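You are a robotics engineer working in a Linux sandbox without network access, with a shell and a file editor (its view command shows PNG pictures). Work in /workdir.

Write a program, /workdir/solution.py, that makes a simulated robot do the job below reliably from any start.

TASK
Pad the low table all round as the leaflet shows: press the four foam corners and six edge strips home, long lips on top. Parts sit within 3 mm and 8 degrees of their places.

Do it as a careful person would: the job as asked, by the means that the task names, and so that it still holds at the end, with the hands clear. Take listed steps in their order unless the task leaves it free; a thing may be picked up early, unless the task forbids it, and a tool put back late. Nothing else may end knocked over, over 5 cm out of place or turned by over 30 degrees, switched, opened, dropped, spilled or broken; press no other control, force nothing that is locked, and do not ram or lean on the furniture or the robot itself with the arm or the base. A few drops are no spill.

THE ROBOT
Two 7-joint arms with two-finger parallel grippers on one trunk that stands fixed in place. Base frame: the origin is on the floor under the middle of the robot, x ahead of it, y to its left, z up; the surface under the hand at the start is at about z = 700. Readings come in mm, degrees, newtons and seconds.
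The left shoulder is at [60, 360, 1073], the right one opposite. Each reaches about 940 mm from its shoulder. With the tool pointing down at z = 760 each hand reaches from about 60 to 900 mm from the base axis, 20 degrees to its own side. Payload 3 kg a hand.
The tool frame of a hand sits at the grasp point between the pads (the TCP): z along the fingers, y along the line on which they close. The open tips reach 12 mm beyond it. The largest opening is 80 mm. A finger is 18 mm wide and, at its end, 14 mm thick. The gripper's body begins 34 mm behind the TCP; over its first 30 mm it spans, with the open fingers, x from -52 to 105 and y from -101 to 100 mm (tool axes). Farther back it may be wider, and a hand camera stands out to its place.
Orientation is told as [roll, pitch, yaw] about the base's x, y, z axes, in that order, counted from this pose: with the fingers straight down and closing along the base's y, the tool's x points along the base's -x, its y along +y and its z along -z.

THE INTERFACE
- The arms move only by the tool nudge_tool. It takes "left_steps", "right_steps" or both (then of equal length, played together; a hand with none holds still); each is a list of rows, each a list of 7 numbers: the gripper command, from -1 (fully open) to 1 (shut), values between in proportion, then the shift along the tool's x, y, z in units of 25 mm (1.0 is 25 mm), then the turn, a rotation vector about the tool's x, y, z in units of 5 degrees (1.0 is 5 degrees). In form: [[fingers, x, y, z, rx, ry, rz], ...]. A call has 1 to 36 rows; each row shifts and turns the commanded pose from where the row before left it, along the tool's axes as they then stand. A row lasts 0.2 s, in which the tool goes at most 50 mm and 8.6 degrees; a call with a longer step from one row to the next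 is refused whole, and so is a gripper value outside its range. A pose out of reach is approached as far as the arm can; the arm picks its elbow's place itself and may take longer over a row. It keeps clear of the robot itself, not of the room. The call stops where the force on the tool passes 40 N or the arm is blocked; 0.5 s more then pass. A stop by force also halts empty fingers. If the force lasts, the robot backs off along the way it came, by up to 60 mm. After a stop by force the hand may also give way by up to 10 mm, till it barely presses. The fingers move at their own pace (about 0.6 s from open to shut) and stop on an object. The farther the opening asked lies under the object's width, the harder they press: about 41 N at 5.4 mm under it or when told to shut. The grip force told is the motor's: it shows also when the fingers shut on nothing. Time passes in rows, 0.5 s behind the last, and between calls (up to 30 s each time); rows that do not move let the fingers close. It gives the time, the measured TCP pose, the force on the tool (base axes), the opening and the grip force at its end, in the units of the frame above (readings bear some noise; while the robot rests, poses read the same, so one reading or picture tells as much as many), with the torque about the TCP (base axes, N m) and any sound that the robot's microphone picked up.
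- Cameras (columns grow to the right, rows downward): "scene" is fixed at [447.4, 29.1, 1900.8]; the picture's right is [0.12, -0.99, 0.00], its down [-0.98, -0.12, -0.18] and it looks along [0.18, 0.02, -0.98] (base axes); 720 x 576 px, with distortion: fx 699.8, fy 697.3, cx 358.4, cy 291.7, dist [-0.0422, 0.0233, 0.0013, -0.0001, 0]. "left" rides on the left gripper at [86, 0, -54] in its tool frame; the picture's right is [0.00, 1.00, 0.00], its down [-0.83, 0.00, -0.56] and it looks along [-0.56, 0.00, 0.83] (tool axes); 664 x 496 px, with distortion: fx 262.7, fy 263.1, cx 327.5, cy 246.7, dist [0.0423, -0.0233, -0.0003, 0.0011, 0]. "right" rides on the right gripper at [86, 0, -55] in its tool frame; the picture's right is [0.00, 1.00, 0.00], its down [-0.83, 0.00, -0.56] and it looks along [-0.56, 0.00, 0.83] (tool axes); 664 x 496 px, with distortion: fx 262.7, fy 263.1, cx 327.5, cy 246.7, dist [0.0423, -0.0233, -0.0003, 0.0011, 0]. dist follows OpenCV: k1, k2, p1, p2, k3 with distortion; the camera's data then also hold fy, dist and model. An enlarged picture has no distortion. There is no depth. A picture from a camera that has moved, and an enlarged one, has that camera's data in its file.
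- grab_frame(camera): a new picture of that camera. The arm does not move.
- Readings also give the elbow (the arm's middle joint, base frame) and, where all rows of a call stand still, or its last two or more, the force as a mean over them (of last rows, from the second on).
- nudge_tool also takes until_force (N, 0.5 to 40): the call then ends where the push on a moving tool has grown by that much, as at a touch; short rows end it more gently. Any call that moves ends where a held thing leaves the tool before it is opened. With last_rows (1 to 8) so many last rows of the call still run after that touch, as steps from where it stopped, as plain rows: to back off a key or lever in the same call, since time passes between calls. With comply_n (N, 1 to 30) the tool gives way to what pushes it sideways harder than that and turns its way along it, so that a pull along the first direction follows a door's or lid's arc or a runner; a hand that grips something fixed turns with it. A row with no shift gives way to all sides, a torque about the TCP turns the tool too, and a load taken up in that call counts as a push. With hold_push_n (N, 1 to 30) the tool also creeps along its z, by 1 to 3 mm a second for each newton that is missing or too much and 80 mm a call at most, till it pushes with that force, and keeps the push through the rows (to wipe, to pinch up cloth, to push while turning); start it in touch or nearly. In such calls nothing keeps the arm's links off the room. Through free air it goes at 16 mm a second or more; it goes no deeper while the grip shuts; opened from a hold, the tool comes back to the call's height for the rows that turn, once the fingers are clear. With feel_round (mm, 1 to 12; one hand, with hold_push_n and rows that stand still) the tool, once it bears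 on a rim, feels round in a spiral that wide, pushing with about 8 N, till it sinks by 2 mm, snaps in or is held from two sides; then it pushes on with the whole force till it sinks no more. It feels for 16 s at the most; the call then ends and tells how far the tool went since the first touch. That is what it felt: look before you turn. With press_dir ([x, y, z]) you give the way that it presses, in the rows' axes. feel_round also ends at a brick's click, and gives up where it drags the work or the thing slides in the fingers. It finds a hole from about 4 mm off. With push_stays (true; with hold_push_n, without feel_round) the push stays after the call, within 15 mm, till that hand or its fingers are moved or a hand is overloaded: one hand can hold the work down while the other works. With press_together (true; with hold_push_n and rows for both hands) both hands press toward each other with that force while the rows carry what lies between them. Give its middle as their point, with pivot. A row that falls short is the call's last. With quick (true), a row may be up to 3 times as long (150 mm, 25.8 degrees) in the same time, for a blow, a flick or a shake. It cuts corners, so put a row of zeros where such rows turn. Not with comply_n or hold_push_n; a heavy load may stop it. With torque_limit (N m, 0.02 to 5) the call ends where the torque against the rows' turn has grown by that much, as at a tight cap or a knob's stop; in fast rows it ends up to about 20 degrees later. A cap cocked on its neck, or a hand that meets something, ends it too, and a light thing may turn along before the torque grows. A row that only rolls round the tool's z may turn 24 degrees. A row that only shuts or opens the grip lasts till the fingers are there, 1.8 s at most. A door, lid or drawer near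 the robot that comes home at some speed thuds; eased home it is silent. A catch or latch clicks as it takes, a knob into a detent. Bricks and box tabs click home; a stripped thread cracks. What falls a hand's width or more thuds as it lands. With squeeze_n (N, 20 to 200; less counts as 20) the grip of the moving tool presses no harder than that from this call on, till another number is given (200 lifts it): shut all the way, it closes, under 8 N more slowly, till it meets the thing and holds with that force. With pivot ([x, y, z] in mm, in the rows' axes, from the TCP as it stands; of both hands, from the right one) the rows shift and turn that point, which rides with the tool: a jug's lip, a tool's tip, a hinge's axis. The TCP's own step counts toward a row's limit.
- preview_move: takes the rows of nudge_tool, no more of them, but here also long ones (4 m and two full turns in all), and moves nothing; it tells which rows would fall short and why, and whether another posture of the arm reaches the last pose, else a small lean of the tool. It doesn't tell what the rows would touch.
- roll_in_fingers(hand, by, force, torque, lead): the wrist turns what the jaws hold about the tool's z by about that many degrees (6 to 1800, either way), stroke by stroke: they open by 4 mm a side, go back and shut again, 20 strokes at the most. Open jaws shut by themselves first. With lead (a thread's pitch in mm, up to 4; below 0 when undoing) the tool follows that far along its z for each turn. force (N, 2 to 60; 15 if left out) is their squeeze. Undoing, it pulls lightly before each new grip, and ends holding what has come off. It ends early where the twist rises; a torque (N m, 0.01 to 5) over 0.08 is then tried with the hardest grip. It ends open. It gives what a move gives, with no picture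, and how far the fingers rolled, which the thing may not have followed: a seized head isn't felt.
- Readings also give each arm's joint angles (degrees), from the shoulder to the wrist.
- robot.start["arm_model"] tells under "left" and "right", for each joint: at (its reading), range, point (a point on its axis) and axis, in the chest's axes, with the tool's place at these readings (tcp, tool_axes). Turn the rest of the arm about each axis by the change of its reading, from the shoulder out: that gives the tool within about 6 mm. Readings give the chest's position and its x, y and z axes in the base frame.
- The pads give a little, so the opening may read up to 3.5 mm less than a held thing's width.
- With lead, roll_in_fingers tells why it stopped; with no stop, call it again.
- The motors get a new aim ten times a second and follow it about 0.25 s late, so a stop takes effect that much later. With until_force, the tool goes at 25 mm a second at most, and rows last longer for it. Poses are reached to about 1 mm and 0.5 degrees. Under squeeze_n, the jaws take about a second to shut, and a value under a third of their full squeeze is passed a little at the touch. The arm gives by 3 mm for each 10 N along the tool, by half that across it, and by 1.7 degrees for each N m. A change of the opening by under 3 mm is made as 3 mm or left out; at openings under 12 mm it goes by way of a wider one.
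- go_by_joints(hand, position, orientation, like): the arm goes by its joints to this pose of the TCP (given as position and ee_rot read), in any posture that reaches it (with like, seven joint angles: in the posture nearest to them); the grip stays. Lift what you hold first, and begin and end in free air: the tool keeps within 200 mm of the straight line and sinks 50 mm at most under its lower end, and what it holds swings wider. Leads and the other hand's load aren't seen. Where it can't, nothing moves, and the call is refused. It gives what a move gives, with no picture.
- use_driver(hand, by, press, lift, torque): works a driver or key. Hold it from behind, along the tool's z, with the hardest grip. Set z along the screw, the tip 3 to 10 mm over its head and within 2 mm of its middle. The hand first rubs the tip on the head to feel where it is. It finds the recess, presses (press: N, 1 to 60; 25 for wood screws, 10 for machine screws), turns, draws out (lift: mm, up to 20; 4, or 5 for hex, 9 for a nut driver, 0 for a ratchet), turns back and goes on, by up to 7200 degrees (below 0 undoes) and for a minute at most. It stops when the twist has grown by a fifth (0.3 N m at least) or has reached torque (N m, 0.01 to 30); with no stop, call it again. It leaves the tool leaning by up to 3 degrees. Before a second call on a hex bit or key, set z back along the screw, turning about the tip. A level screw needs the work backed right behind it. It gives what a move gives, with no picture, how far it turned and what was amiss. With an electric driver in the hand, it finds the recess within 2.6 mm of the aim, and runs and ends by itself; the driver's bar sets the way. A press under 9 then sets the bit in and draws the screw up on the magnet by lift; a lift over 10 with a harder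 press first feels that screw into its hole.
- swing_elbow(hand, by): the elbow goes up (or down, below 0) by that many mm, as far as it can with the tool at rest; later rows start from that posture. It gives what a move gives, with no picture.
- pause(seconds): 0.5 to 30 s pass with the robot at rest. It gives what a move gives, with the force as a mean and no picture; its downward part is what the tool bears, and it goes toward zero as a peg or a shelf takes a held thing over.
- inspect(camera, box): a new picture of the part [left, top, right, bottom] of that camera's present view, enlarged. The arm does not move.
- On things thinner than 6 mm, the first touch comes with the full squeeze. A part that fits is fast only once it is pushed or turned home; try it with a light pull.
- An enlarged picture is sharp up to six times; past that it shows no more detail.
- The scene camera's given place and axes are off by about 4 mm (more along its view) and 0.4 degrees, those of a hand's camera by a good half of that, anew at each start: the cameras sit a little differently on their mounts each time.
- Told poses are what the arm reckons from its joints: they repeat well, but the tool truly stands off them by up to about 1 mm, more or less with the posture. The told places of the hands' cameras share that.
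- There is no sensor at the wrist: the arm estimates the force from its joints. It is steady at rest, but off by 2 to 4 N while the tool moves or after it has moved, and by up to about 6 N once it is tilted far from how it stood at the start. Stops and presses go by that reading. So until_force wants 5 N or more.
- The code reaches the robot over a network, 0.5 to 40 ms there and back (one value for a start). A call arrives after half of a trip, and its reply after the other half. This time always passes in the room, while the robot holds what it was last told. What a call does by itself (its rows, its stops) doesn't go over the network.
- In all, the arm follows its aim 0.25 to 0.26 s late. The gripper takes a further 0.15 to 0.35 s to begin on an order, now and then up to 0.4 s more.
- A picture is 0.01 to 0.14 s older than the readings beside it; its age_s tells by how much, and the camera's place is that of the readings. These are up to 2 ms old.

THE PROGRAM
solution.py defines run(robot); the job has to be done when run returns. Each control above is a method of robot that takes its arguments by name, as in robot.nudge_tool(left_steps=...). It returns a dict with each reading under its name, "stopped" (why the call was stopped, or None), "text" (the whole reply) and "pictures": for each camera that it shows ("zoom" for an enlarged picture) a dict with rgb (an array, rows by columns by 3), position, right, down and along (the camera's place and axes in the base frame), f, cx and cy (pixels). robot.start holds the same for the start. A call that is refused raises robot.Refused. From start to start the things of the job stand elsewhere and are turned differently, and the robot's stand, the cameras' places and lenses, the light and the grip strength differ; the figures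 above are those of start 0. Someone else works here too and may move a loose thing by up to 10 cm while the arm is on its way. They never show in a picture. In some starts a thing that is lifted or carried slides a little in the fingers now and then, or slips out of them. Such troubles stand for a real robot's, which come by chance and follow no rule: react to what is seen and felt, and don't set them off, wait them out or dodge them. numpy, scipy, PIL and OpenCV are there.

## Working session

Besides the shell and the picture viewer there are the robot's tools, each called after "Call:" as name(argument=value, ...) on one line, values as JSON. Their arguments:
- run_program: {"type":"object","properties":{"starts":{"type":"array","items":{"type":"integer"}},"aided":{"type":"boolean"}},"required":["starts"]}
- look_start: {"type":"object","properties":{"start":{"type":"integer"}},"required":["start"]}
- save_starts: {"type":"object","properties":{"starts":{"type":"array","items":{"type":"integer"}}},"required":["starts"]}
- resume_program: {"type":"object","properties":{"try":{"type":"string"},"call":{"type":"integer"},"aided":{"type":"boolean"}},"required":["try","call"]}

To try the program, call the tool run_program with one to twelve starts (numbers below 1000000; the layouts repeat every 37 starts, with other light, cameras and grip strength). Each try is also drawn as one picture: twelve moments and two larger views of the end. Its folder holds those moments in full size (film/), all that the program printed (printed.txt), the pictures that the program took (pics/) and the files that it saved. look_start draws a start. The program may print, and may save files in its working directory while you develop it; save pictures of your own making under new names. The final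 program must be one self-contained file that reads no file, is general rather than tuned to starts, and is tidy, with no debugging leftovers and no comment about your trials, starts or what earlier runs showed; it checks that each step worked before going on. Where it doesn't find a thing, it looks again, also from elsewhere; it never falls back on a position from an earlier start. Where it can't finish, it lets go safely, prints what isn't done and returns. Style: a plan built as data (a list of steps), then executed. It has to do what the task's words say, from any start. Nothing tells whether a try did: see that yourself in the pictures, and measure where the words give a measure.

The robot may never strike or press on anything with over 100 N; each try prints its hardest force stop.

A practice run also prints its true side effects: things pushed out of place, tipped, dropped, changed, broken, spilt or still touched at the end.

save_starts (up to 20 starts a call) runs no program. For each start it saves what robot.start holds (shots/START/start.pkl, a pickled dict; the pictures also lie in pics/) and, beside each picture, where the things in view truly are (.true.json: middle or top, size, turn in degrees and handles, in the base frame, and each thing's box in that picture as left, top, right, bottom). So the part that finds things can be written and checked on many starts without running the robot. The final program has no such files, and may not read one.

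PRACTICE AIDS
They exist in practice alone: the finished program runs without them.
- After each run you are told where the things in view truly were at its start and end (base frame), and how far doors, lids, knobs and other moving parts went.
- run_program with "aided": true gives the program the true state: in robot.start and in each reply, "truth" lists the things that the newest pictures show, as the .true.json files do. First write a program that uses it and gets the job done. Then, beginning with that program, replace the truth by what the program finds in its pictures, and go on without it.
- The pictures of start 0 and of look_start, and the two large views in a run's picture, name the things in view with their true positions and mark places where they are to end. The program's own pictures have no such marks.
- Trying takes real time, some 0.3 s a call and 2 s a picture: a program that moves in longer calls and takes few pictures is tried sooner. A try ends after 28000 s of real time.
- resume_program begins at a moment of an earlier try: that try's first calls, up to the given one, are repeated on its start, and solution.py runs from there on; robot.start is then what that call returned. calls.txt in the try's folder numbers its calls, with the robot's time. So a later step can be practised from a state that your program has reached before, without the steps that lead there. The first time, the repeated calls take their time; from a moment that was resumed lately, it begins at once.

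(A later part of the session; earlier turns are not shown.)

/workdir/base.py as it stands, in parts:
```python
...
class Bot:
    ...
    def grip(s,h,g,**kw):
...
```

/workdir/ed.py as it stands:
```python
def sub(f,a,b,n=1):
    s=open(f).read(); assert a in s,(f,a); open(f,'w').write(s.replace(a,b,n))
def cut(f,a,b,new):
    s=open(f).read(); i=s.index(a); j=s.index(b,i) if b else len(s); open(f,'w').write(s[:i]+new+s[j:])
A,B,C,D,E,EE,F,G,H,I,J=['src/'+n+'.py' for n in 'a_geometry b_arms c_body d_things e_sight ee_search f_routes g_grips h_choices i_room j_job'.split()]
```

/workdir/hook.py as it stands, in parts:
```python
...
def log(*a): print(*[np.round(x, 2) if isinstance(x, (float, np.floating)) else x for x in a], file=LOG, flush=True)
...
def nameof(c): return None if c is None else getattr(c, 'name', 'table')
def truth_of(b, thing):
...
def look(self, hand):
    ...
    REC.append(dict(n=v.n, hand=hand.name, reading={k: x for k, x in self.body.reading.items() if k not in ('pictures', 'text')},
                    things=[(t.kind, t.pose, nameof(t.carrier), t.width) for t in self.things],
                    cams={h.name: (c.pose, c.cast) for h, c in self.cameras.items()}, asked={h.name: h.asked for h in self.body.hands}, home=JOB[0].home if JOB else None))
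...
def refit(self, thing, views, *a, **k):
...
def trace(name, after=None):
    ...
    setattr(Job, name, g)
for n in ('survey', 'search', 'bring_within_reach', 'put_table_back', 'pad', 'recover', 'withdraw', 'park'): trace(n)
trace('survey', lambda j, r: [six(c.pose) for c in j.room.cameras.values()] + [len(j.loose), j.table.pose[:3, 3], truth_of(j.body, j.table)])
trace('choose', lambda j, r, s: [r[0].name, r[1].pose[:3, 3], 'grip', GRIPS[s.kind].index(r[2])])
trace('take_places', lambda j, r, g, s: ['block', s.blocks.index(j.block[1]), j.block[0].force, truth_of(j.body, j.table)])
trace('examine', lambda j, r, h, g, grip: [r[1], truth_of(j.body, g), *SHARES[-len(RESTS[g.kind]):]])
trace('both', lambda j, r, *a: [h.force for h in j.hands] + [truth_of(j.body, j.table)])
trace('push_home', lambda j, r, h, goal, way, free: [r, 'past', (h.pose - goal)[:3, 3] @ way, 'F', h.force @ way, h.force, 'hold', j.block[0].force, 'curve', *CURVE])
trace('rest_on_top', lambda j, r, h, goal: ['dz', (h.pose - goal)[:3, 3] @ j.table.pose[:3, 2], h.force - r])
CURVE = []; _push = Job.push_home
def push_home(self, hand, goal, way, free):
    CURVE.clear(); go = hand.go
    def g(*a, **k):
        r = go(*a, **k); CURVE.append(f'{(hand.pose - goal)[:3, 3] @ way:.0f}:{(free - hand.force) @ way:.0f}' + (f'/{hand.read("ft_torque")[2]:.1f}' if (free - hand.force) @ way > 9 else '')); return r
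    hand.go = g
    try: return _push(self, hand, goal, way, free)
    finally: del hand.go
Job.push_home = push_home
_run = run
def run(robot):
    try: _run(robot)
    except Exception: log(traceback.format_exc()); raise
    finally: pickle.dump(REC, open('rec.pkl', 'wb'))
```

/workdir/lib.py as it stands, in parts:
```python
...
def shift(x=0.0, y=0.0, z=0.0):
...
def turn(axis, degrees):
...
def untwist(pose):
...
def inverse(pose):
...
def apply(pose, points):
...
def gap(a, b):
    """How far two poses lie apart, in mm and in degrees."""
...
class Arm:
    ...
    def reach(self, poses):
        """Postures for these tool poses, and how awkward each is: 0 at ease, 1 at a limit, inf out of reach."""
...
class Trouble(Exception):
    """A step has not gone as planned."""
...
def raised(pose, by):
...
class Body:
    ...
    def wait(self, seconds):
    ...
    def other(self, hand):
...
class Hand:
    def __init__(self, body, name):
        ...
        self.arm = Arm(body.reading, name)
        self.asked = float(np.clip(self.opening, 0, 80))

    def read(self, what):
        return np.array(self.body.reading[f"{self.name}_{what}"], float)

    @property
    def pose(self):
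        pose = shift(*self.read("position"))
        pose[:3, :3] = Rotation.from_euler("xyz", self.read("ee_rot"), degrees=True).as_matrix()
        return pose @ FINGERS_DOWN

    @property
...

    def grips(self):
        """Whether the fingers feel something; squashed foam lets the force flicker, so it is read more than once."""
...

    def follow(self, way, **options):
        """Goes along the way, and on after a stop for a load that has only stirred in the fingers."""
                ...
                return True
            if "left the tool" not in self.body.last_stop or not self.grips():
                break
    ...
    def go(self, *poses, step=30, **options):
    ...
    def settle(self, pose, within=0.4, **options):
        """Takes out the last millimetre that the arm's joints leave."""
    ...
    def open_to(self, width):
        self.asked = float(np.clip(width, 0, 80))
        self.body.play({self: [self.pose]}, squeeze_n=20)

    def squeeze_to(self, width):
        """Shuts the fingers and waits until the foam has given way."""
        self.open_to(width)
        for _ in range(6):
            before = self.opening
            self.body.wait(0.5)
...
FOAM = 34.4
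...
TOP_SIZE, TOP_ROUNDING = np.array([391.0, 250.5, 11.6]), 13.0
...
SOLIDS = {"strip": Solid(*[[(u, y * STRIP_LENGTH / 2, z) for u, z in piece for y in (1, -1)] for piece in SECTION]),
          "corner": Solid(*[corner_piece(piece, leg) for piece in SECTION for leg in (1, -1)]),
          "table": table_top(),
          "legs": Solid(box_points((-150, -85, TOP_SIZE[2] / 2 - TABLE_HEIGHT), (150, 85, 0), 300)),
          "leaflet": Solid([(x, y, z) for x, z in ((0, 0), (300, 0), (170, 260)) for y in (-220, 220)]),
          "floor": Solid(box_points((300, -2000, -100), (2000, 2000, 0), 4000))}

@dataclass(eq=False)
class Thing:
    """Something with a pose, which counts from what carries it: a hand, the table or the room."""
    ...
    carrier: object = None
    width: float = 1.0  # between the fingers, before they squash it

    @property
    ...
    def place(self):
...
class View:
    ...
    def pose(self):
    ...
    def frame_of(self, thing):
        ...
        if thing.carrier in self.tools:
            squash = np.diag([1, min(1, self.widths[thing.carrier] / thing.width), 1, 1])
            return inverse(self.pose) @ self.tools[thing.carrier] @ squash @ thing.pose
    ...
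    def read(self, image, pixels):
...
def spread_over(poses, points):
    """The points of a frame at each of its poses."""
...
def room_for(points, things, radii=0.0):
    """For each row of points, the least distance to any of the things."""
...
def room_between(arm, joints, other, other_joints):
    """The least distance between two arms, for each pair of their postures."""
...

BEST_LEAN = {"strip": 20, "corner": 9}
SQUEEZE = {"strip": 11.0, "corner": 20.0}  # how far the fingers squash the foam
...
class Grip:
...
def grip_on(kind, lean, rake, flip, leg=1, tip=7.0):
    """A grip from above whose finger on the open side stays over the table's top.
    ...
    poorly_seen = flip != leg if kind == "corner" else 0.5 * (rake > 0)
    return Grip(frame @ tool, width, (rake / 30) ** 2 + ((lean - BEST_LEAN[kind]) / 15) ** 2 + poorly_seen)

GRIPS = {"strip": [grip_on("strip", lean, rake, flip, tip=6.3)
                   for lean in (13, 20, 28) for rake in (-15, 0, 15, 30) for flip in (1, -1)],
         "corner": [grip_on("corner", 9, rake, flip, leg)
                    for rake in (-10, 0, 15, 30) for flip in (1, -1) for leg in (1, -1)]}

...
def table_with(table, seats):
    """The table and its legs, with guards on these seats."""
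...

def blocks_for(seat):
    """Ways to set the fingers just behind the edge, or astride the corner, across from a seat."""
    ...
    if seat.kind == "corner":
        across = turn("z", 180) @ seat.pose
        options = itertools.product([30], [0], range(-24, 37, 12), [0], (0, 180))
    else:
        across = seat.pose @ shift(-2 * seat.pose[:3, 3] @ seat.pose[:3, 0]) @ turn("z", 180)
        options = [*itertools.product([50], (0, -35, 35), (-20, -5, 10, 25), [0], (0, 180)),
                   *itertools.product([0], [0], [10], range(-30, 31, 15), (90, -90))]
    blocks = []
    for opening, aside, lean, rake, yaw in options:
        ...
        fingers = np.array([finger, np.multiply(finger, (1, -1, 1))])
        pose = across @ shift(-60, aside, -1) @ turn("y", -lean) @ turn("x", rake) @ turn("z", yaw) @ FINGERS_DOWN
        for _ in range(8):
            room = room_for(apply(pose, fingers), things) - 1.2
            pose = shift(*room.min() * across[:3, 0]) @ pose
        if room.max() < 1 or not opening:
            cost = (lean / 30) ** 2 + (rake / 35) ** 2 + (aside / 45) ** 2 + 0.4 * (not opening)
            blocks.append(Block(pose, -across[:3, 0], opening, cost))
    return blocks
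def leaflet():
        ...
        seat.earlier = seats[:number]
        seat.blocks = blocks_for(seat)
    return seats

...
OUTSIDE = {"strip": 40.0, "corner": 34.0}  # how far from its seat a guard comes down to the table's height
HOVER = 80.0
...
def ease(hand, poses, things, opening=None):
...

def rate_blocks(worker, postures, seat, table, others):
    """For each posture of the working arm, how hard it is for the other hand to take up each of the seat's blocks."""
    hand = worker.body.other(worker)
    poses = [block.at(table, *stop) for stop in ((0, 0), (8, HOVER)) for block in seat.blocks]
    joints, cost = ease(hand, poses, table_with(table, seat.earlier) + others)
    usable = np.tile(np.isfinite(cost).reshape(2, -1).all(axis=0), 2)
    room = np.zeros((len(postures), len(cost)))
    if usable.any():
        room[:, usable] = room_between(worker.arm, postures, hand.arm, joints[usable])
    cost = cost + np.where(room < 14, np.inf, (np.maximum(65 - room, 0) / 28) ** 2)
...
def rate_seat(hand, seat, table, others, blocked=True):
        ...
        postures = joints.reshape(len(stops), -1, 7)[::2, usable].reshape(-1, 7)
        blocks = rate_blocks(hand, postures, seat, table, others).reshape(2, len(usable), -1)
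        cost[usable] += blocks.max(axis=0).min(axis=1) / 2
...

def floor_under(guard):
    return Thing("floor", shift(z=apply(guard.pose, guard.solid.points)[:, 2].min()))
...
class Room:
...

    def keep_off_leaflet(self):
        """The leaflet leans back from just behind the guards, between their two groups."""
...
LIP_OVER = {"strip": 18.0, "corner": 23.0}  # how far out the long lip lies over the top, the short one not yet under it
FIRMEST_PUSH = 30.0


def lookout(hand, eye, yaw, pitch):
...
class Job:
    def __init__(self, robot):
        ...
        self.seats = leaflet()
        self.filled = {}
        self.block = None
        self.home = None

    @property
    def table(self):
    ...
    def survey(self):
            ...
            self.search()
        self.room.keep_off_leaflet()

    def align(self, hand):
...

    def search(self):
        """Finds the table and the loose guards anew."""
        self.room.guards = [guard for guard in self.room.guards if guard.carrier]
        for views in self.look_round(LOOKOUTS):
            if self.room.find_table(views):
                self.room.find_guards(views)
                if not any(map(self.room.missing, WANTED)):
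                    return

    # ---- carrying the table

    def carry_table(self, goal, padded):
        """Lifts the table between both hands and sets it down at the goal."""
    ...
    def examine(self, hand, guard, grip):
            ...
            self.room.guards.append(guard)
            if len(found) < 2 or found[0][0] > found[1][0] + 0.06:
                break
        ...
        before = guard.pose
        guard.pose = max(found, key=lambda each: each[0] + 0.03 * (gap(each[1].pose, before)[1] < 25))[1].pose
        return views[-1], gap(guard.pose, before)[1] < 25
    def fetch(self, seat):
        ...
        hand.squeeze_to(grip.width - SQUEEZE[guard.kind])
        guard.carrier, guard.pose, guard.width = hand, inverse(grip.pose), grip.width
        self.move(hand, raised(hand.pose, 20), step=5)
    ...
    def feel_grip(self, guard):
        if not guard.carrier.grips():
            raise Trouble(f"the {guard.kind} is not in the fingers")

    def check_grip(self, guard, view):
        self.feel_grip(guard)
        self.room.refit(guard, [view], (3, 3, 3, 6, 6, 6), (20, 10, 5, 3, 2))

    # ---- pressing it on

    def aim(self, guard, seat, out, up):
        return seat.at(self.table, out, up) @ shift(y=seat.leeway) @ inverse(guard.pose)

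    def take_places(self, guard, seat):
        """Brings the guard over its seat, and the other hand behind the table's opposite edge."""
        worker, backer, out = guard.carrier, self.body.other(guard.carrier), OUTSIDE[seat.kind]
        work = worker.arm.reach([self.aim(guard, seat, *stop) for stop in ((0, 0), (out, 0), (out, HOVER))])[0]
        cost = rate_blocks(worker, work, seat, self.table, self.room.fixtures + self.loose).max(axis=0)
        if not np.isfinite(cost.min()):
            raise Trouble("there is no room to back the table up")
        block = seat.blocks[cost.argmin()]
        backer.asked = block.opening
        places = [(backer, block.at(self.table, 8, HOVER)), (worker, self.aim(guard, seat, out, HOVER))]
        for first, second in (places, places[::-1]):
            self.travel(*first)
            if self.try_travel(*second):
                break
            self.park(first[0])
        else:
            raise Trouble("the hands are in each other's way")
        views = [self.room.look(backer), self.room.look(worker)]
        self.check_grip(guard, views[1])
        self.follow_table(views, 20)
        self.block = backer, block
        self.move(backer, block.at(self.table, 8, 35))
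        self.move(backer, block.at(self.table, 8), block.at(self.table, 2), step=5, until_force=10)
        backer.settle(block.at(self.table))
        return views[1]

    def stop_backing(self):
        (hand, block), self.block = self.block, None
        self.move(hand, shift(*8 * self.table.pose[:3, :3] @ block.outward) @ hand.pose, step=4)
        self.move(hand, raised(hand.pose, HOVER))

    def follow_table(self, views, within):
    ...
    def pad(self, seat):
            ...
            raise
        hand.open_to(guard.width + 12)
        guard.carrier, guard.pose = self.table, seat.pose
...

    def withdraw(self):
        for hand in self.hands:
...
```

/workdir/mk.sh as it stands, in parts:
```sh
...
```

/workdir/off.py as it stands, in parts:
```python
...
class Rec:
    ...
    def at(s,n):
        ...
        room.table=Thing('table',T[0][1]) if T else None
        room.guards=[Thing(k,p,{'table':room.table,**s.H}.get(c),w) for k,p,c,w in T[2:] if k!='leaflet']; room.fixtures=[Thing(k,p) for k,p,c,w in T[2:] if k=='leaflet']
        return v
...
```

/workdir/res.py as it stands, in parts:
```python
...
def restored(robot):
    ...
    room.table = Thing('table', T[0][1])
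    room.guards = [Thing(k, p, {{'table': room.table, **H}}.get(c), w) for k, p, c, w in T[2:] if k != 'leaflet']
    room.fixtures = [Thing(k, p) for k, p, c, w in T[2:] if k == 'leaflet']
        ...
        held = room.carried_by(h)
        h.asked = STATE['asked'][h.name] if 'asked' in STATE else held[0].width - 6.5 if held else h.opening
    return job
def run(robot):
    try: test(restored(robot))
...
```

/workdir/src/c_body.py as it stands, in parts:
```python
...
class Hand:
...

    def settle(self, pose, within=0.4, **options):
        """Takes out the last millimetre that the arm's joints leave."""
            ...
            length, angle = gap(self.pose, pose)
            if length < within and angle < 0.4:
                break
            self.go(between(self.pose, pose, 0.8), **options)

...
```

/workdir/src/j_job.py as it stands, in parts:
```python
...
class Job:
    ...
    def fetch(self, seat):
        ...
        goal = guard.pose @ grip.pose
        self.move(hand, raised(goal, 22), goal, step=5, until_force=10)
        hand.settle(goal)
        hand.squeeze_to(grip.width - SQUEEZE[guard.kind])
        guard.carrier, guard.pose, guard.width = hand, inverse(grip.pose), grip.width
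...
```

View /workdir/runs/029_start6/film.png

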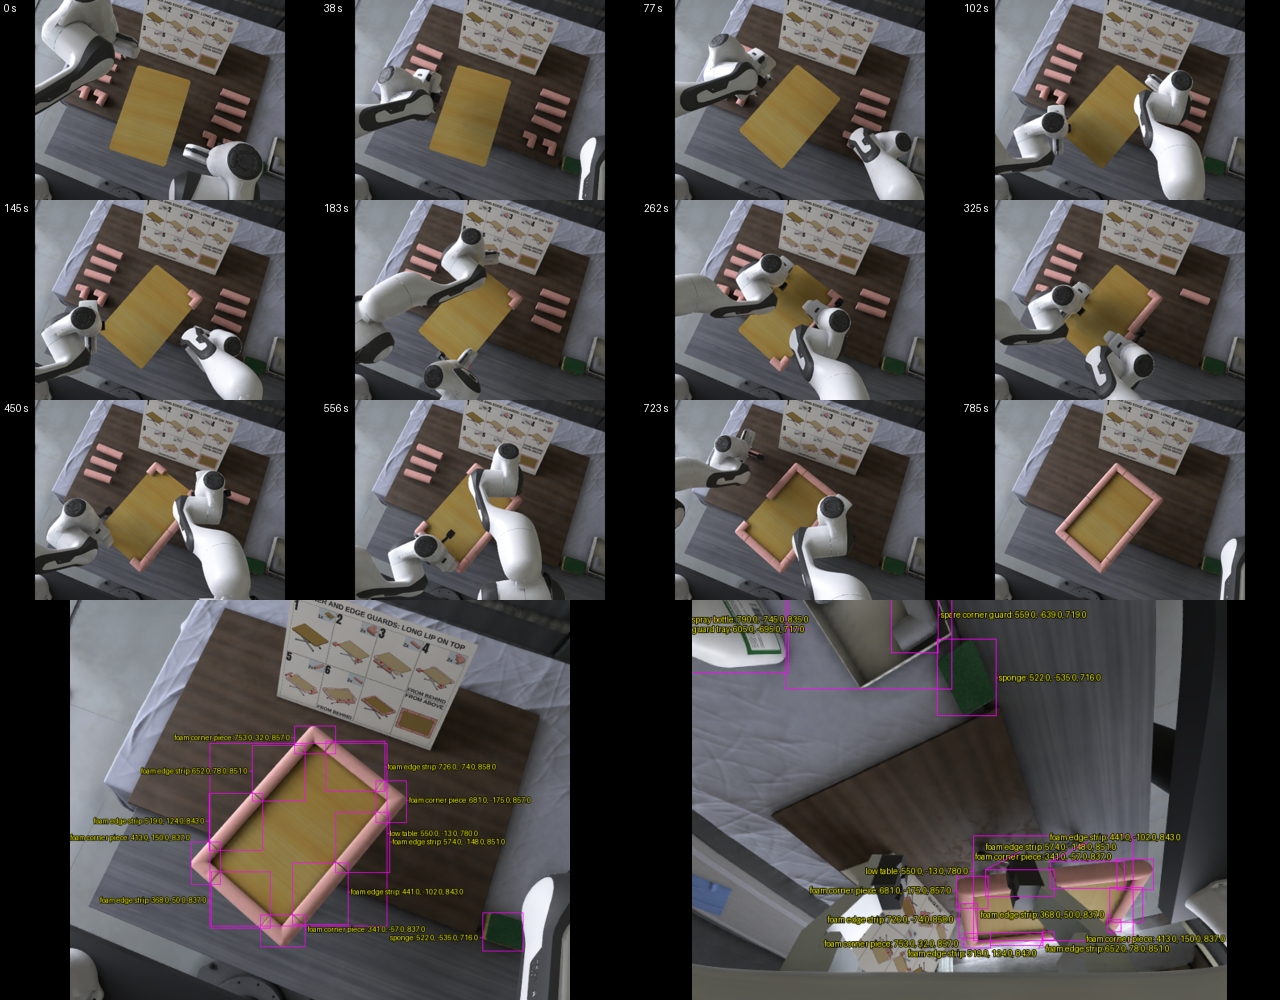

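```bash
cd /workdir; cat > inhand.sh <<'EOF'
#!/bin/bash
# first in-hand fit of each pick
for d in "$@"; do echo == $d; awk '/choose .*grip/{c=$3" "$NF; f=1} f&&/fit (strip|corner) (left|right)/{sub(/.*fit /,""); sub(/err.*open/,"open"); gsub(/  +/," "); print c, $0; f=0}' $d/log.txt; done
EOF
chmod +x inhand.sh; ./inhand.sh runs/029_*; tail -22 runs/029_start22/log.txt | head -8 | cut -c1-200; cat > t29.py <<'EOF'
from off import *
np.set_printoptions(precision=2,suppress=True,linewidth=200)
ims=[]
for run,ns in (('029_start22',(561,)),('029_start10',(116,117)),('029_start4',(168,169,173))):
    R=Rec('runs/'+run)
    for n in ns:
        v=R.at(n); ims.append(overlay(v,R.room.things,1))
cv2.imwrite('pics/a.png',np.vstack([np.hstack(ims[:3]),np.hstack(ims[3:])]))
EOF
python3 t29.py
```

```text
== runs/029_start10
right 7 corner right ok 0.80 79 moved [-0.1 -2.3 -0.2 -1.2 0.3 0.6] open 49.8 8.3N
right 8 corner right ok 0.78 84 moved [-0.5 1.3 -3.5 6.4 -4.2 -0.5] open 50.2 7.0N
== runs/029_start22
right 3 corner right ok 0.61 68 moved [-0.8 -1.3 0.6 -3.8 3.1 0.4] open 50.2 7.4N
right 4 corner right ok 0.89 99 moved [-0.5 1.7 -0. 0.9 1.5 0.4] open 50.2 6.1N
right 3 strip right ok 0.94 101 moved [ 0.2 -1. -0.5 -0.8 -0. -0.1] open 27.0 5.2N
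right 3 strip right ok 0.92 94 moved [-0.6 -1.9 0.2 -0.6 -2.9 -0.1] open 27.2 4.4N
left 4 corner left ok 0.74 70 moved [-2. 1. -0.3 5.2 -3.6 -0.4] open 50.6 6.3N
left 0 corner left ok 0.80 83 moved [-3.8 2.1 0.4 0.7 1.2 3. ] open 49.9 6.9N
left 2 strip left ok 0.99 126 moved [-0.1 -3.1 -1.1 0.4 -4. -0. ] open 26.9 4.6N
right 10 strip right ok 0.98 125 moved [ 1.5 0.6 -1.2 0.7 1.8 0.3] open 28.0 4.6N
left 3 strip left ok 0.95 118 moved [-2.3 -1.2 -0.4 -0.3 -4.4 0.1] open 26.9 4.7N
== runs/029_start4
right 7 corner right ok 0.82 90 moved [-0.8 -2.2 -0.2 -0.9 0.6 0.4] open 49.5 6.5N
right 4 corner right ok 0.83 93 moved [-0.8 -1.6 -3. 4.5 -3.7 0.7] open 49.1 6.5N
== runs/029_start6
right 7 corner right ok 0.70 71 moved [ 1. -1.9 -0.2 -4. -4. 0.6] open 50.0 5.3N
right 3 corner right ok 0.83 93 moved [-1.7 -1.6 0.1 1.5 3. -0.9] open 49.8 6.5N
right 2 strip right ok 0.97 98 moved [ 0.4 -0.8 -1.7 1.7 -2.3 0.1] open 27.6 5.7N
right 10 strip right ok 1.00 138 moved [ 0.8 -1.9 -1.6 0.8 -1.9 0.1] open 28.9 5.7N
left 0 corner left ok 0.76 84 moved [-0.4 -0.8 -0.4 2.2 -0.8 1.6] open 49.6 5.7N
left 3 corner left ok 0.84 92 moved [-3.5 -2.1 -0. -1. -0.1 -1.5] open 49.9 6.2N
right 3 strip right ok 0.96 95 moved [ 0.2 -2.4 -1.8 -0.7 -1.8 -0.1] open 27.4 6.6N
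left 11 strip left ok 0.97 119 moved [-1.8 -1.3 -1.5 -0.1 -0.7 -0.3] open 28.9 6.0N
left 10 strip left ok 0.89 105 moved [-0.4 -2.8 -0.6 0.6 -2.6 0.2] open 28.3 5.8N
left 10 strip left ok 0.95 115 moved [-0.4 -2. -1.7 1.4 -0.9 0.3] open 28.5 5.8N
#558 t=678 pad the other strip of the second long side
#558 t=678 park left
  #559 choose left [802.9 365.3 737.5] grip 12
  #561 examine False err [ 14.3 -16.1 -10.9] dyaw 0.6 tilt 62.5/90 0.86 0.69 0.86 0.89 0.73 0.73
  TROUBLE in choose no strip can be brought there
  TROUBLE in pad no strip can be brought there
#561 t=688 recover
#561 t=688 pad the other strip of the second long side
```

View /workdir/pics/a.png

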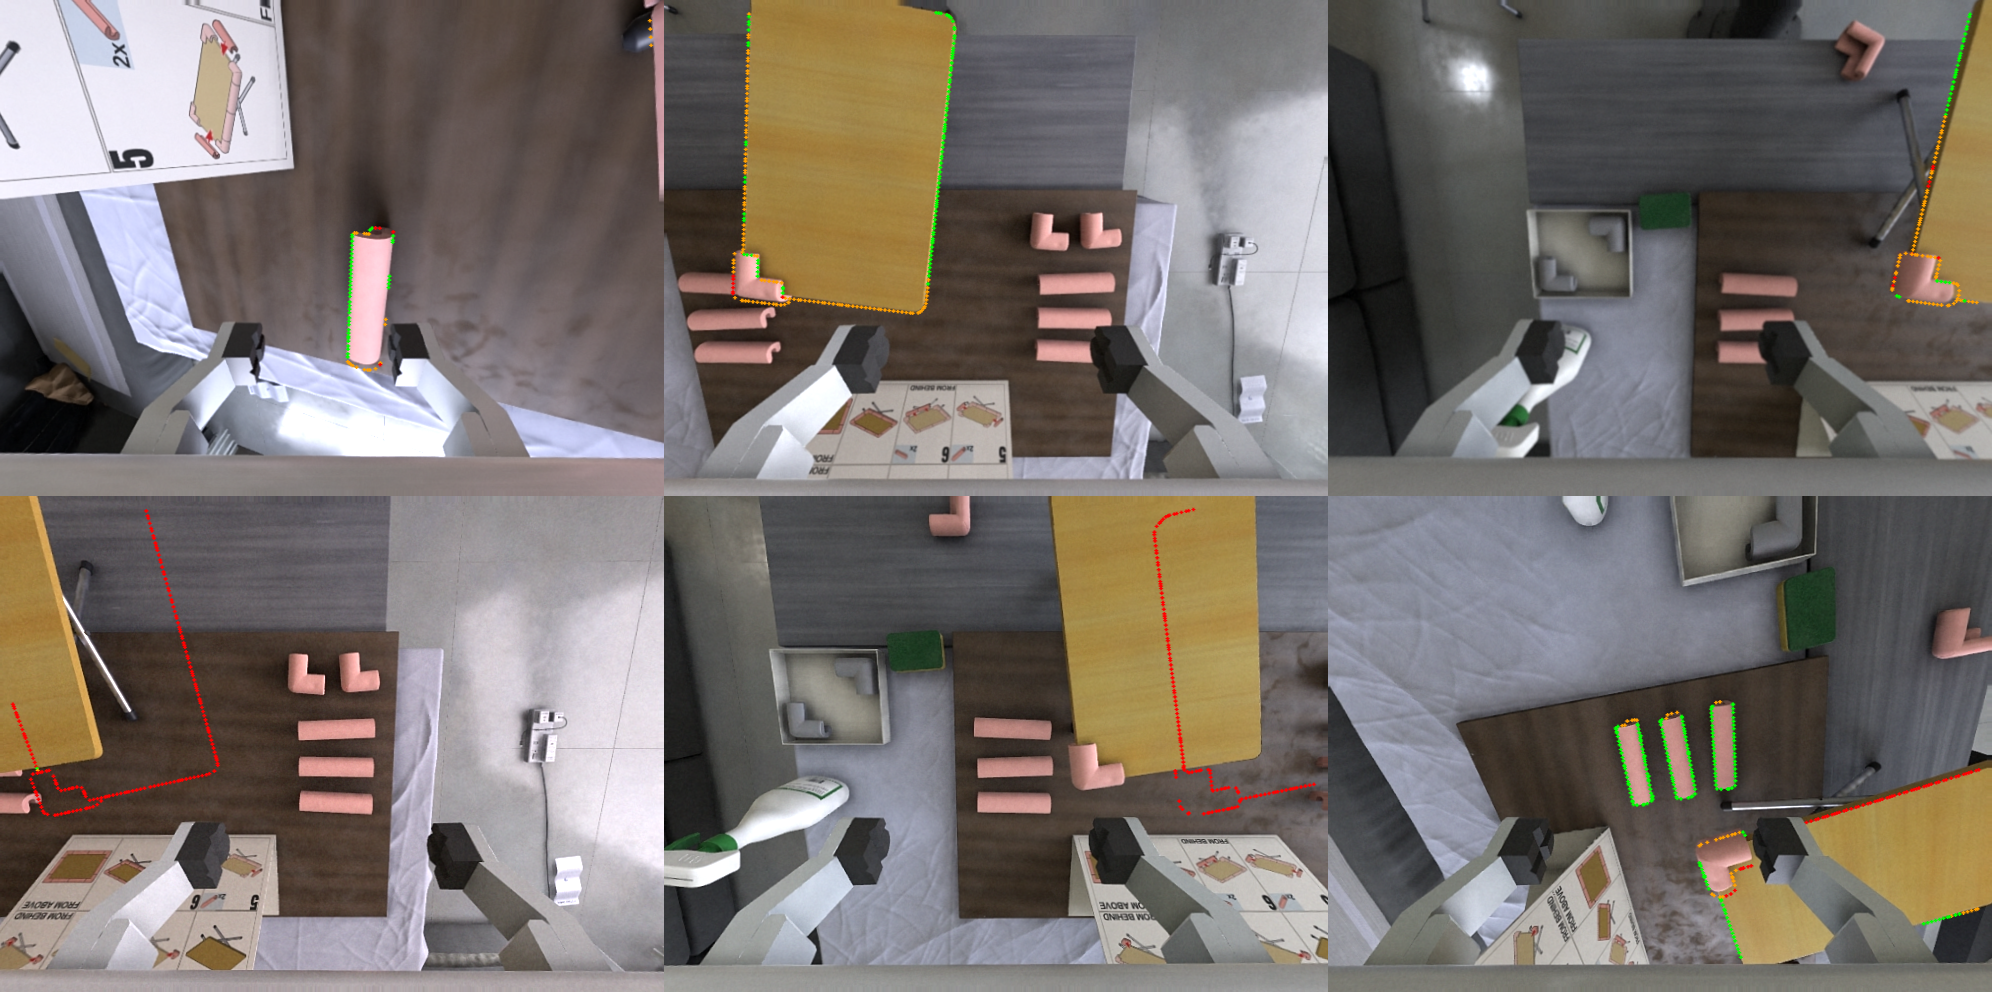

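```bash
cd /workdir; cat > e3.py <<'EOF'
from ed import *
# grips
sub(G,'BEST_LEAN = {"strip": 20, "corner": 9}','BEST_LEAN = {"strip": 22, "corner": 17}')
sub(G,'((lean - BEST_LEAN[kind]) / 15) ** 2','((lean - BEST_LEAN[kind]) / 7) ** 2')
sub(G,'for lean in (13, 20, 28)','for lean in (15, 20, 26)')
sub(G,'''[grip_on("corner", 9, rake, flip, leg)
                    for rake in''','''[grip_on("corner", lean, rake, flip, leg)
                    for lean in (11, 16) for rake in''')
cut(G,'def blocks_for(seat):','    blocks = []','''def blocks_behind(kind, place, things):
    """Ways to set the fingers just behind the edge, or astride the corner, at a guard's place on the table."""
    if kind == "corner":
        options = itertools.product([30], [0], range(-24, 37, 12), [0], (0, 180))
    else:
        options = [*itertools.product([50], (0, -35, 35), (-20, -5, 10, 25), [0], (0, 180)),
                   *itertools.product([0], [0], [10], range(-30, 31, 15), (90, -90))]
''')
s=open(G).read(); s=s.replace('pose = across @ shift(-60','pose = place @ shift(-60').replace('across[:3, 0]) @ pose','place[:3, 0]) @ pose').replace('Block(pose, -across[:3, 0]','Block(pose, -place[:3, 0]'); open(G,'w').write(s)
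sub(G,'''        seat.blocks = blocks_for(seat)
''','''        across = turn("z", 180) @ seat.pose
        if seat.kind == "strip":
            across = seat.pose @ shift(-2 * seat.pose[:3, 3] @ seat.pose[:3, 0]) @ turn("z", 180)
        seat.blocks = blocks_behind(seat.kind, across, table_with(Thing("table", shift()), seat.earlier))
''')
cut(H,'def rate_blocks','    joints, cost = ease(hand, poses, table_with(table, seat.earlier) + others)\n    usable','''def rate_blocks(hand, blocks, postures, table, things):
    """For each posture of the other arm, how hard it is for this hand to take up each of the blocks."""
    poses = [block.at(table, *stop) for stop in ((0, 0), (8, HOVER)) for block in blocks]
''')
sub(H,'    joints, cost = ease(hand, poses, table_with(table, seat.earlier) + others)\n    usable','    joints, cost = ease(hand, poses, things)\n    usable')
sub(H,'room_between(worker.arm, postures','room_between(hand.body.other(hand).arm, postures')
sub(H,'for block in seat.blocks]','for block in blocks]')
sub(H,'''    joints, cost = ease(hand, poses, table_with(table, seat.earlier) + others)
    cost = cost.reshape''','''    things = table_with(table, seat.earlier) + others
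    joints, cost = ease(hand, poses, things)
    cost = cost.reshape''')
sub(H,'rate_blocks(hand, postures, seat, table, others)','rate_blocks(hand.body.other(hand), seat.blocks, postures, table, things)')
sub(H,'def floor_under','''def spots_on(table, kind):
    """Poses in which a guard stands upright on the table's top; a strip lies along the slope, where it cannot roll."""
    yaws = (90, -90, 60, -60, 120, -120) if kind == "strip" else range(0, 360, 45)
    return [table.pose @ shift(x, 0, (TOP_SIZE[2] + FOAM) / 2) @ turn("z", yaw) for x in (0, -75, 75) for yaw in yaws]


def rate_spots(hand, spots, kind, grips, things):
    """For each of these tool poses on a guard, how hard it is to set the guard down at each spot."""
    taken = room_for(spread_over(spots, SOLIDS[kind].points), [thing for thing in things if thing.colour == "pink"]) < 25
    poses = [raised(spot @ grip, height) for grip in grips for spot in spots for height in (0, 60)]
    return ease(hand, poses, things)[1].reshape(len(grips), len(spots), 2).max(axis=2) + np.where(taken, np.inf, 0)


def floor_under''')
# hand knows whether it squeezes
sub(C,'''        self.asked = float(np.clip(self.opening, 0, 80))
''','''        self.asked = float(np.clip(self.opening, 0, 80))
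        self.squeezing = False
''')
cut(C,'    def grips(self):','    def follow','''    def lost_hold(self):
        """Whether squeezing fingers feel nothing; squashed foam lets the force flicker, so it is read more than once."""
        for _ in range(3):
            if not self.squeezing or self.read("gripper_force") > 0.9:
                return False
            self.body.wait(0.5)
        return True

''')
sub(C,'or not self.grips():','or self.lost_hold():')
sub(C,'''        self.asked = float(np.clip(width, 0, 80))
''','''        self.asked, self.squeezing = float(np.clip(width, 0, 80)), False
''')
sub(C,'''        self.open_to(width)
''','''        self.open_to(width)
        self.squeezing = True
''')
sub(J,'not guard.carrier.grips()','guard.carrier.lost_hold()')
sub(J,'0.03 * (gap(each[1].pose','0.07 * (gap(each[1].pose')
sub(J,'found[1][0] + 0.06','found[1][0] + 0.08')
sub(J,'''        self.room.keep_off_leaflet()
''','''        self.room.turn_strips_alike()
        self.room.keep_off_leaflet()
''')
sub(I,'    def keep_off_leaflet','''    def turn_strips_alike(self):
        """From afar a strip hardly shows where it is open; until a closer look it counts as lying like most."""
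        strips = [guard for guard in self.guards if guard.kind == "strip"]
        mouths = sum(strip.pose[:3, 0] for strip in strips)
        for strip in strips:
            strip.pose = strip.pose @ turn("z", 180 * (strip.pose[:3, 0] @ mouths < 0))

    def keep_off_leaflet''')
cut(J,'    def search(self):','    # ---- carrying the table','''    def search(self):
        """Finds the table and the loose guards anew."""
        for views in self.look_round(LOOKOUTS):
            if self.room.find_table(views):
                for guard in self.loose:
                    if not self.room.refit(guard, views, (3, 3, 3, 1, 1, 3), (6, 3, 2)):
                        self.room.guards.remove(guard)
                self.room.find_guards(views)
                if not any(map(self.room.missing, WANTED)):
                    return

''')
cut(J,'    def check_grip(','    def stop_backing','''    def check_grip(self, guard, view):
        self.feel_grip(guard)
        self.room.refit(guard, [view], (3, 3, 3, 6, 6, 6), (20, 10, 5, 3, 2))

    def let_go(self, guard, carrier, pose):
        hand = guard.carrier
        hand.open_to(guard.width + 12)
        guard.carrier, guard.pose = carrier, pose
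        self.move(hand, raised(hand.pose, HOVER), step=15)

    def set_down(self, guard):
        """Stands the guard on the table's top."""
        hand, spots = guard.carrier, spots_on(self.table, guard.kind)
        others = [thing for thing in self.room.things if thing is not guard]
        cost = rate_spots(hand, spots, guard.kind, [inverse(guard.pose)], others)[0]
        cost += [(gap(guard.place, spot)[1] / 150) ** 2 for spot in spots]
        if not np.isfinite(cost.min()):
            raise Trouble(f"there is no room to set the {guard.kind} down")
        goal = spots[cost.argmin()] @ inverse(guard.pose)
        self.travel(hand, raised(goal, 40))
        self.move(hand, raised(goal, 12), step=10)
        hand.go(raised(goal, 0.5), step=3, until_force=5)
        self.let_go(guard, None, guard.place)

    # ---- pressing it on

    def aim(self, guard, seat, out, up):
        return seat.at(self.table, out, up) @ shift(y=seat.leeway) @ inverse(guard.pose)

    def best_block(self, hand, blocks, other_postures):
        things = [thing for thing in self.room.things if thing.carrier not in self.hands]
        cost = rate_blocks(hand, blocks, other_postures, self.table, things).max(axis=0)
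        if not np.isfinite(cost.min()):
            raise Trouble(f"there is no room for the {hand.name} hand at the table's edge")
        return blocks[cost.argmin()]

    def take_places(self, worker, poses, seat):
        """Brings the working hand to the last of its poses, and the other hand over the opposite edge."""
        backer = self.body.other(worker)
        block = self.best_block(backer, seat.blocks, worker.arm.reach(poses)[0])
        backer.asked = block.opening
        places = [(backer, block.at(self.table, 8, HOVER)), (worker, poses[-1])]
        for first, second in (places, places[::-1]):
            self.travel(*first)
            if self.try_travel(*second):
                break
            self.park(first[0])
        else:
            raise Trouble("the hands are in each other's way")
        views = [self.room.look(backer), self.room.look(worker)]
        for guard in self.room.carried_by(worker):
            self.check_grip(guard, views[1])
        self.follow_table(views, 20)
        return block, views[1]

    def start_backing(self, hand, block):
        """Sets the fingers behind the edge, so that the table cannot slide away from a push."""
        self.block = hand, block
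        self.move(hand, block.at(self.table, 8, 35))
        self.move(hand, block.at(self.table, 8), block.at(self.table, 2), step=5, until_force=10)
        hand.settle(block.at(self.table))

''')
cut(J,'    def push_home(','    def withdraw','''    def push_home(self, hand, goal, way, free):
        """Pushes to the goal and on until a snap is heard or the push is firm."""
        hand.go(shift(*((goal - hand.pose)[:3, 3] @ way - 9) * way) @ hand.pose, step=1.5, until_force=12)
        for _ in range(30):
            far = (hand.pose - goal)[:3, 3] @ way > 12
            if self.snapped or far or hand.lost_hold() or (free - hand.force) @ way > FIRMEST_PUSH:
                break
            hand.go(shift(*1.5 * way) @ hand.pose, step=0.8)
        if not self.snapped:
            hand.go(shift(*-min(4, 0.15 * (free - hand.force) @ way) * way) @ hand.pose, step=2)

    @property
    def snapped(self):
        return any("snap" in sound for sound in self.body.sounds)

    def bring_to(self, seat):
        """Brings a guard, firmly held, over the seat; returns it, the other hand's block and a picture."""
        for _ in range(3):
            guard = self.held or self.fetch(seat)
            stops = ((0, 0), (OUTSIDE[seat.kind], 0), (OUTSIDE[seat.kind], HOVER))
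            block, view = self.take_places(guard.carrier, [self.aim(guard, seat, *stop) for stop in stops], seat)
            if not slid(guard):
                return guard, block, view
            self.set_down(guard)
        raise Trouble(f"the {seat.kind} keeps sliding in the fingers")

    def offer(self, seat):
        """Pushes a guard onto the table's edge and lets go of it."""
        guard, block, view = self.bring_to(seat)
        hand, way = guard.carrier, seat.at(self.table)[:3, 0]
        self.start_backing(self.body.other(hand), block)
        self.body.sounds.clear()
        try:
            self.line_up(guard, seat, view)
            free = self.rest_on_top(hand, self.aim(guard, seat, LIP_OVER[seat.kind], 0))
            self.push_home(hand, self.aim(guard, seat, 0, 0), way, free)
            if not self.snapped:
                view = self.room.look(hand)
                self.check_grip(guard, view)
                self.room.refit(self.table, [view], (6, 6, 2, 1, 1, 3), focus=seat.at(self.table)[:3, 3])
                if (guard.place - seat.at(self.table))[:3, 3] @ way < -HOOKED:
                    raise Trouble(f"the {seat.kind} does not go onto the edge")
        except Trouble:
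            hand.go(shift(*((self.aim(guard, seat, OUTSIDE[seat.kind], 0) - hand.pose)[:3, 3] @ way) * way) @ hand.pose, step=3)
            raise
        (self.filled if self.snapped else self.hooked)[seat] = guard
        self.let_go(guard, self.table, seat.pose)
        return hand

    def press(self, seat, hand):
        """Presses a guard that hangs on the edge home with the empty fingers."""
        guard, way = self.hooked[seat], seat.at(self.table)[:3, 0]
        presses = blocks_behind(seat.kind, seat.pose, table_with(Thing("table", shift()), [*seat.earlier, seat]))
        press = self.best_block(hand, presses, [self.block[0].joints if self.block else self.body.other(hand).joints])
        hand.asked = press.opening
        if not self.block:
            block, _ = self.take_places(hand, [press.at(self.table), press.at(self.table, 16, HOVER)], seat)
            self.start_backing(self.body.other(hand), block)
        elif not self.try_travel(hand, press.at(self.table, 16, HOVER)):
            raise Trouble("the hands are in each other's way")
        view = self.room.look(hand)
        self.follow_table([view], 25)
        if not self.room.refit(guard, [view], (6, 4, 3, 4, 8, 4)):
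            self.room.guards.remove(self.hooked.pop(seat))
            raise Trouble(f"the {seat.kind} has come off the edge")
        self.move(hand, press.at(self.table, 16, 35))
        self.move(hand, press.at(self.table, 16), step=5, until_force=10)
        self.push_home(hand, press.at(self.table, -1.2), way, hand.force)
        if self.snapped:
            self.filled[seat], guard.pose = self.hooked.pop(seat), seat.pose
        self.move(hand, shift(*-10 * way) @ hand.pose, step=4)
        self.move(hand, raised(hand.pose, HOVER))
        if not self.snapped:
            raise Trouble(f"the {seat.kind} has not snapped on")

    def pad(self, seat):
        for hand in self.hands:
            if abs(np.degrees(hand.joints[2])) > 35 and not self.room.carried_by(hand):
                self.park(hand)
        if seat not in self.filled and seat not in self.hooked:
            self.worker = self.offer(seat)
        if seat in self.hooked:
            self.press(seat, self.worker)
        if self.block:
            self.stop_backing()
        self.follow_table([self.room.look(self.worker)], 25)

    # ---- ending a step that went wrong, and the job

    def recover(self):
        if self.block:
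            self.stop_backing()
        for hand in self.hands:
            if hand.lost_hold():
                hand.open_to(80)
                self.room.guards = [guard for guard in self.room.guards if guard.carrier is not hand]
        if self.held:
            self.set_down(self.held)
        if self.table:
            self.search()

''')
sub(J,'''        self.filled = {}
''','''        self.filled = {}
        self.hooked = {}
        self.worker = None
''')
sub(J,'''    @property
    def open_seats''','''    @property
    def held(self):
        return next((guard for guard in self.room.guards if guard.carrier in self.hands), None)

    @property
    def open_seats''')
sub(J,'FIRMEST_PUSH = 30.0\n','FIRMEST_PUSH = 30.0\nHOOKED = 6.0  # this near to its seat a guard hangs on the edge by itself\n')
sub(J,'guard.carrier, guard.pose, guard.width = hand, inverse(grip.pose), grip.width','guard.carrier, guard.pose, guard.grip = hand, inverse(grip.pose), grip')
sub(J,'guard.width + 12','guard.grip.width + 12')
sub(D,'    width: float = 1.0  # between the fingers, before they squash it\n','    grip: object = None\n')
sub(E,'/ thing.width)','/ thing.grip.width)')
sub(G,'@dataclass(eq=False)\nclass Block','''def slid(guard):
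    """Whether a guard has sunk or tipped in the fingers so far that it should be taken anew."""
    step = untwist(guard.grip.pose @ guard.pose)
    return step[2] < -3 or np.degrees(np.linalg.norm(step[3:5])) > 9


@dataclass(eq=False)
class Block''')
EOF
python3 e3.py; python3 - <<'EOF'
s=open('/workdir/hook.py').read()
s=s.replace("nameof(t.carrier), t.width)","nameof(t.carrier), t.grip and (t.grip.pose, t.grip.width))")
s=s.replace("trace('take_places', lambda j, r, g, s: ['block', s.blocks.index(j.block[1]), j.block[0].force, truth_of(j.body, j.table)])","trace('take_places', lambda j, r, w, p, s: ['block', s.blocks.index(r[0]), truth_of(j.body, j.table)])")
s=s.replace("[r, 'past'","[j.snapped, 'past'").replace("'withdraw', 'park')","'withdraw', 'park', 'set_down', 'press')")
open('/workdir/hook.py','w').write(s)
s=open('/workdir/off.py').read()
s=s.replace(".get(c),w)",".get(c),w and (Grip(*w,0) if isinstance(w,tuple) else Grip(inverse(p),w,0)))")
open('/workdir/off.py','w').write(s)
s=open('/workdir/res.py').read()
s=s.replace(".get(c), w)",".get(c), w and (Grip(*w, 0) if isinstance(w, list) else Grip(inverse(p), w, 0)))").replace("else h.opening\n","else h.opening\n        h.squeezing = bool(held)\n")
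open('/workdir/res.py','w').write(s)
EOF
./mk.sh hook.py; cat t12.py; python3 - <<'EOF'
from lib import *
for k in ('strip','corner'):
    for i,g in enumerate(GRIPS[k]):
        f=apply(g.pose,[(0,s*g.width/2,12) for s in (1,-1)])[:,2]
        if i%2==0 and (k=='strip' or i%4==0): print(k,i,np.round(g.pose[:3,3],1),round(g.width,1),round(g.cost,2),f.round(1))
EOF
```

```text
from off import *
import time,sys
seats=leaflet(); print([len(s.blocks) for s in seats])
for s in map(int,sys.argv[1:]):
    tb,G,b=layout(s); t0=time.time(); p0=tb.pose
    F=[Thing('leaflet',shift(G[4].pose[0,3]+80,G[0].pose[1,3]-335,715))]
    tb.pose=best_work_place(b.hands,seats,G,tb,F); t1=time.time()
    out=[]
    for k,seat in enumerate(seats):
        T=[tb,Thing('legs',shift(),tb)]+F+[Thing(x.kind,x.pose,tb) for x in seats[:k]]
        P={(h,g):rate_pick(h,g,T) for h in b.hands for g in G}; Pn={(h,g):rate_pick(h,g,T+G) for h in b.hands for g in G if g.kind==seat.kind}
        c,h,g,grip=share_out(b.hands,seats[k:],G,tb,F,lambda se,h,g:(Pn if se is seat else P)[h,g])[0]
        if c>100: out.append('FAIL'); break
        G.remove(g)
        work=[seat.at(tb,o,u)@grip.pose for o,u in((0,0),(40,0),(40,80))]
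        ch=rate_blocks(h,h.arm.reach(work)[0],seat,tb,F).max(0).min()
        out.append(f'{h.name[0]}{GRIPS[seat.kind].index(grip)}:{c:.1f}/{ch:.1f}')
    print(s,p0[:2,3],round(heading(p0[:,0])),'move',np.round((tb.pose-p0)[:2,3]),round(wrap(heading(tb.pose[:,0])-heading(p0[:,0]))),' '.join(out),round(t1-t0),round(time.time()-t1),flush=True)
strip 0 [-3.5  0.  15.8] 37.2 1.25 [-0.2  9.4]
strip 2 [-3.   0.  13.9] 37.2 1.0 [-2.5  7.1]
strip 4 [-3.5  0.  15.8] 37.2 1.75 [-0.2  9.4]
strip 6 [-3.8  0.  16.7] 37.2 2.5 [ 1.9 11.5]
strip 8 [-4.4  0.  14. ] 38.0 0.33 [-3.4  9.6]
strip 10 [-3.7  0.  12.2] 38.0 0.08 [-5.6  7.4]
strip 12 [-4.4  0.  14. ] 38.0 0.83 [-3.4  9.6]
strip 14 [-4.7  0.  14.9] 38.0 1.58 [-1.4 11.6]
strip 16 [-4.9  0.  11.7] 38.9 0.58 [-7.2  9.8]
strip 18 [-4.  0. 10.] 38.9 0.33 [-9.3  7.7]
strip 20 [-4.9  0.  11.7] 38.9 1.08 [-7.2  9.8]
strip 22 [-5.3  0.  12.6] 38.9 1.83 [-5.3 11.8]
corner 0 [-1.2  8.2 14.2] 68.7 0.85 [-4.   9.2]
corner 4 [-1.   8.4 12.8] 68.7 0.73 [-5.5  7.6]
corner 8 [-1.3  8.1 14.7] 68.7 0.98 [-3.2  9.9]
corner 12 [-1.4  8.  15.7] 68.7 1.73 [-1.1 12. ]
corner 16 [-1.3  8.1 11.2] 69.7 0.13 [-9.8  9.4]
corner 20 [-1.   8.4  9.8] 69.7 0.02 [-11.3   7.9]
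corner 24 [-1.4  8.  11.7] 69.7 0.27 [-9.1 10.1]
corner 28 [-1.6  7.8 12.6] 69.7 1.02 [-7.  12.2]
```

```bash
cd /workdir; cat > e4.py <<'EOF'
from ed import *
sub(G,'for lean in (11, 16)','for lean in (11, 15)')
sub(G,'"corner": 17}','"corner": 16}')
sub(J,'''            if not self.snapped:
                view = self.room.look(hand)''','''            if not self.snapped and not hand.lost_hold():
                view = self.room.look(hand)''')
sub(J,'[self.block[0].joints if self.block else self.body.other(hand).joints]','[self.body.other(hand).joints]')
sub(J,'''        self.move(hand, raised(goal, 22), goal, step=5, until_force=10)
        hand.settle(goal)
''','''        if hand.go(raised(goal, 22), goal, step=5, until_force=10):
            hand.settle(goal, until_force=10)
        if gap(hand.pose, goal)[0] > 3:
            raise Trouble(f"the fingers do not get round the {guard.kind}")
''')
sub(C,'''            if length < within and angle < 0.4:
                break
            self.go(between(self.pose, pose, 0.8), **options)''','''            if length < 0.4 and angle < 0.4 or not self.go(between(self.pose, pose, 0.8), **options):
                break''')
sub(C,'pose, within=0.4, **options','pose, **options')
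s=open('t12.py').read()
s=s.replace("rate_blocks(h,h.arm.reach(work)[0],seat,tb,F)","rate_blocks(b.other(h),seat.blocks,h.arm.reach(work)[0],tb,T)")
open('t12.py','w').write(s)
EOF
python3 e4.py; ./mk.sh hook.py; (python3 t12.py 0 4 10 13 22 30 > /tmp/a.txt 2>&1 &) ; python3 t12.py 1 5 7 14 28 35; sleep 20; cat /tmp/a.txt
```

```text
[12, 12, 34, 34, 12, 12, 18, 34, 34, 34]
1 [583.  67.] 8 move [-35. -49.] 23 r19:1.1/0.2 r23:0.8/0.0 r13:1.0/0.0 r11:0.5/0.1 l4:1.0/0.3 l19:1.3/0.8 l10:0.6/0.2 r12:1.7/0.0 l11:0.4/0.0 l12:1.2/0.0 19 11
5 [660.  80.] -90 move [-125.    0.] 0 r6:2.3/0.0 l3:1.9/0.0 r2:1.3/0.3 r2:2.3/2.3 r23:0.6/0.8 l4:1.0/0.3 r10:0.7/0.1 l10:0.2/0.0 l2:2.1/0.4 l13:1.7/1.1 36 11
7 [609. -53.] -18 move [-65.   0.] 0 r6:2.0/0.2 r19:1.2/0.3 r10:0.4/0.0 r13:1.1/0.0 l0:1.7/0.8 l19:0.8/0.0 r3:1.7/0.1 l11:0.6/0.0 l10:0.3/0.0 l10:0.4/0.2 29 9
14 [710. -20.] -90 move [-155.    0.] -23 r19:1.0/0.0 l4:1.0/0.0 l3:1.2/0.1 l11:0.8/0.3 r27:0.8/0.0 l7:1.2/0.7 r13:1.0/0.1 l12:0.9/0.1 r13:1.0/0.1 r3:1.7/0.1 15 9
28 [570.  72.] 85 move [-35.   0.] 12 l4:0.9/0.2 r23:0.5/0.7 l2:1.3/0.8 l10:0.8/0.2 l19:1.2/0.0 r6:2.2/0.0 l12:0.9/0.1 r11:0.8/0.1 r8:0.5/0.1 r10:0.7/0.2 29 12
35 [710.  80.] -90 move [-155.   -0.] -12 r19:0.8/0.0 l4:1.5/0.0 l3:1.5/0.1 r13:2.2/2.8 r22:1.3/0.3 l23:0.3/0.3 r13:0.9/0.1 l12:0.9/0.0 r11:1.0/0.1 l2:2.6/3.4 19 10
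[12, 12, 34, 34, 12, 12, 18, 34, 34, 34]
0 [609.  77.] -1 move [-65.   0.] 23 r19:1.1/0.6 r27:1.0/0.0 r11:0.8/0.0 r11:0.8/0.2 l4:1.0/0.3 l0:2.5/1.1 l10:0.7/0.1 r10:0.6/0.0 l12:0.9/0.0 l10:1.0/0.0 13 12
4 [546.  28.] 170 move [0. 0.] 23 l19:1.3/0.2 l4:1.0/0.3 l9:0.6/0.0 l10:0.1/0.0 r4:1.6/0.0 r19:0.7/0.7 r10:0.7/0.1 l15:2.5/0.1 r11:0.5/0.1 r11:0.4/0.0 8 13
10 [650. 153.] -8 move [-95.   0.] 12 r19:1.0/1.1 r19:1.0/0.0 r10:0.1/0.0 r10:0.4/0.2 l23:0.5/0.0 l29:3.9/1.0 l15:2.6/1.3 FAIL 10 10
13 [577.  43.] 171 move [-35.   0.] 12 l19:1.3/0.0 l27:0.8/0.3 l10:0.4/0.0 l10:0.1/0.0 r4:1.6/0.0 r23:0.7/0.9 r10:0.3/0.1 l15:2.4/0.0 r11:0.5/0.1 r11:0.4/0.0 10 13
22 [547.  56.] 18 move [0. 0.] 0 r19:0.7/0.5 r27:1.2/0.0 r11:0.6/0.0 r11:0.5/0.2 l4:1.1/0.4 l3:1.9/0.6 l2:1.7/0.1 r10:0.6/0.0 l10:0.4/0.0 l12:1.1/0.0 15 10
30 [669. 262.] -179 move [-125. -124.] 12 FAIL 34 2
```

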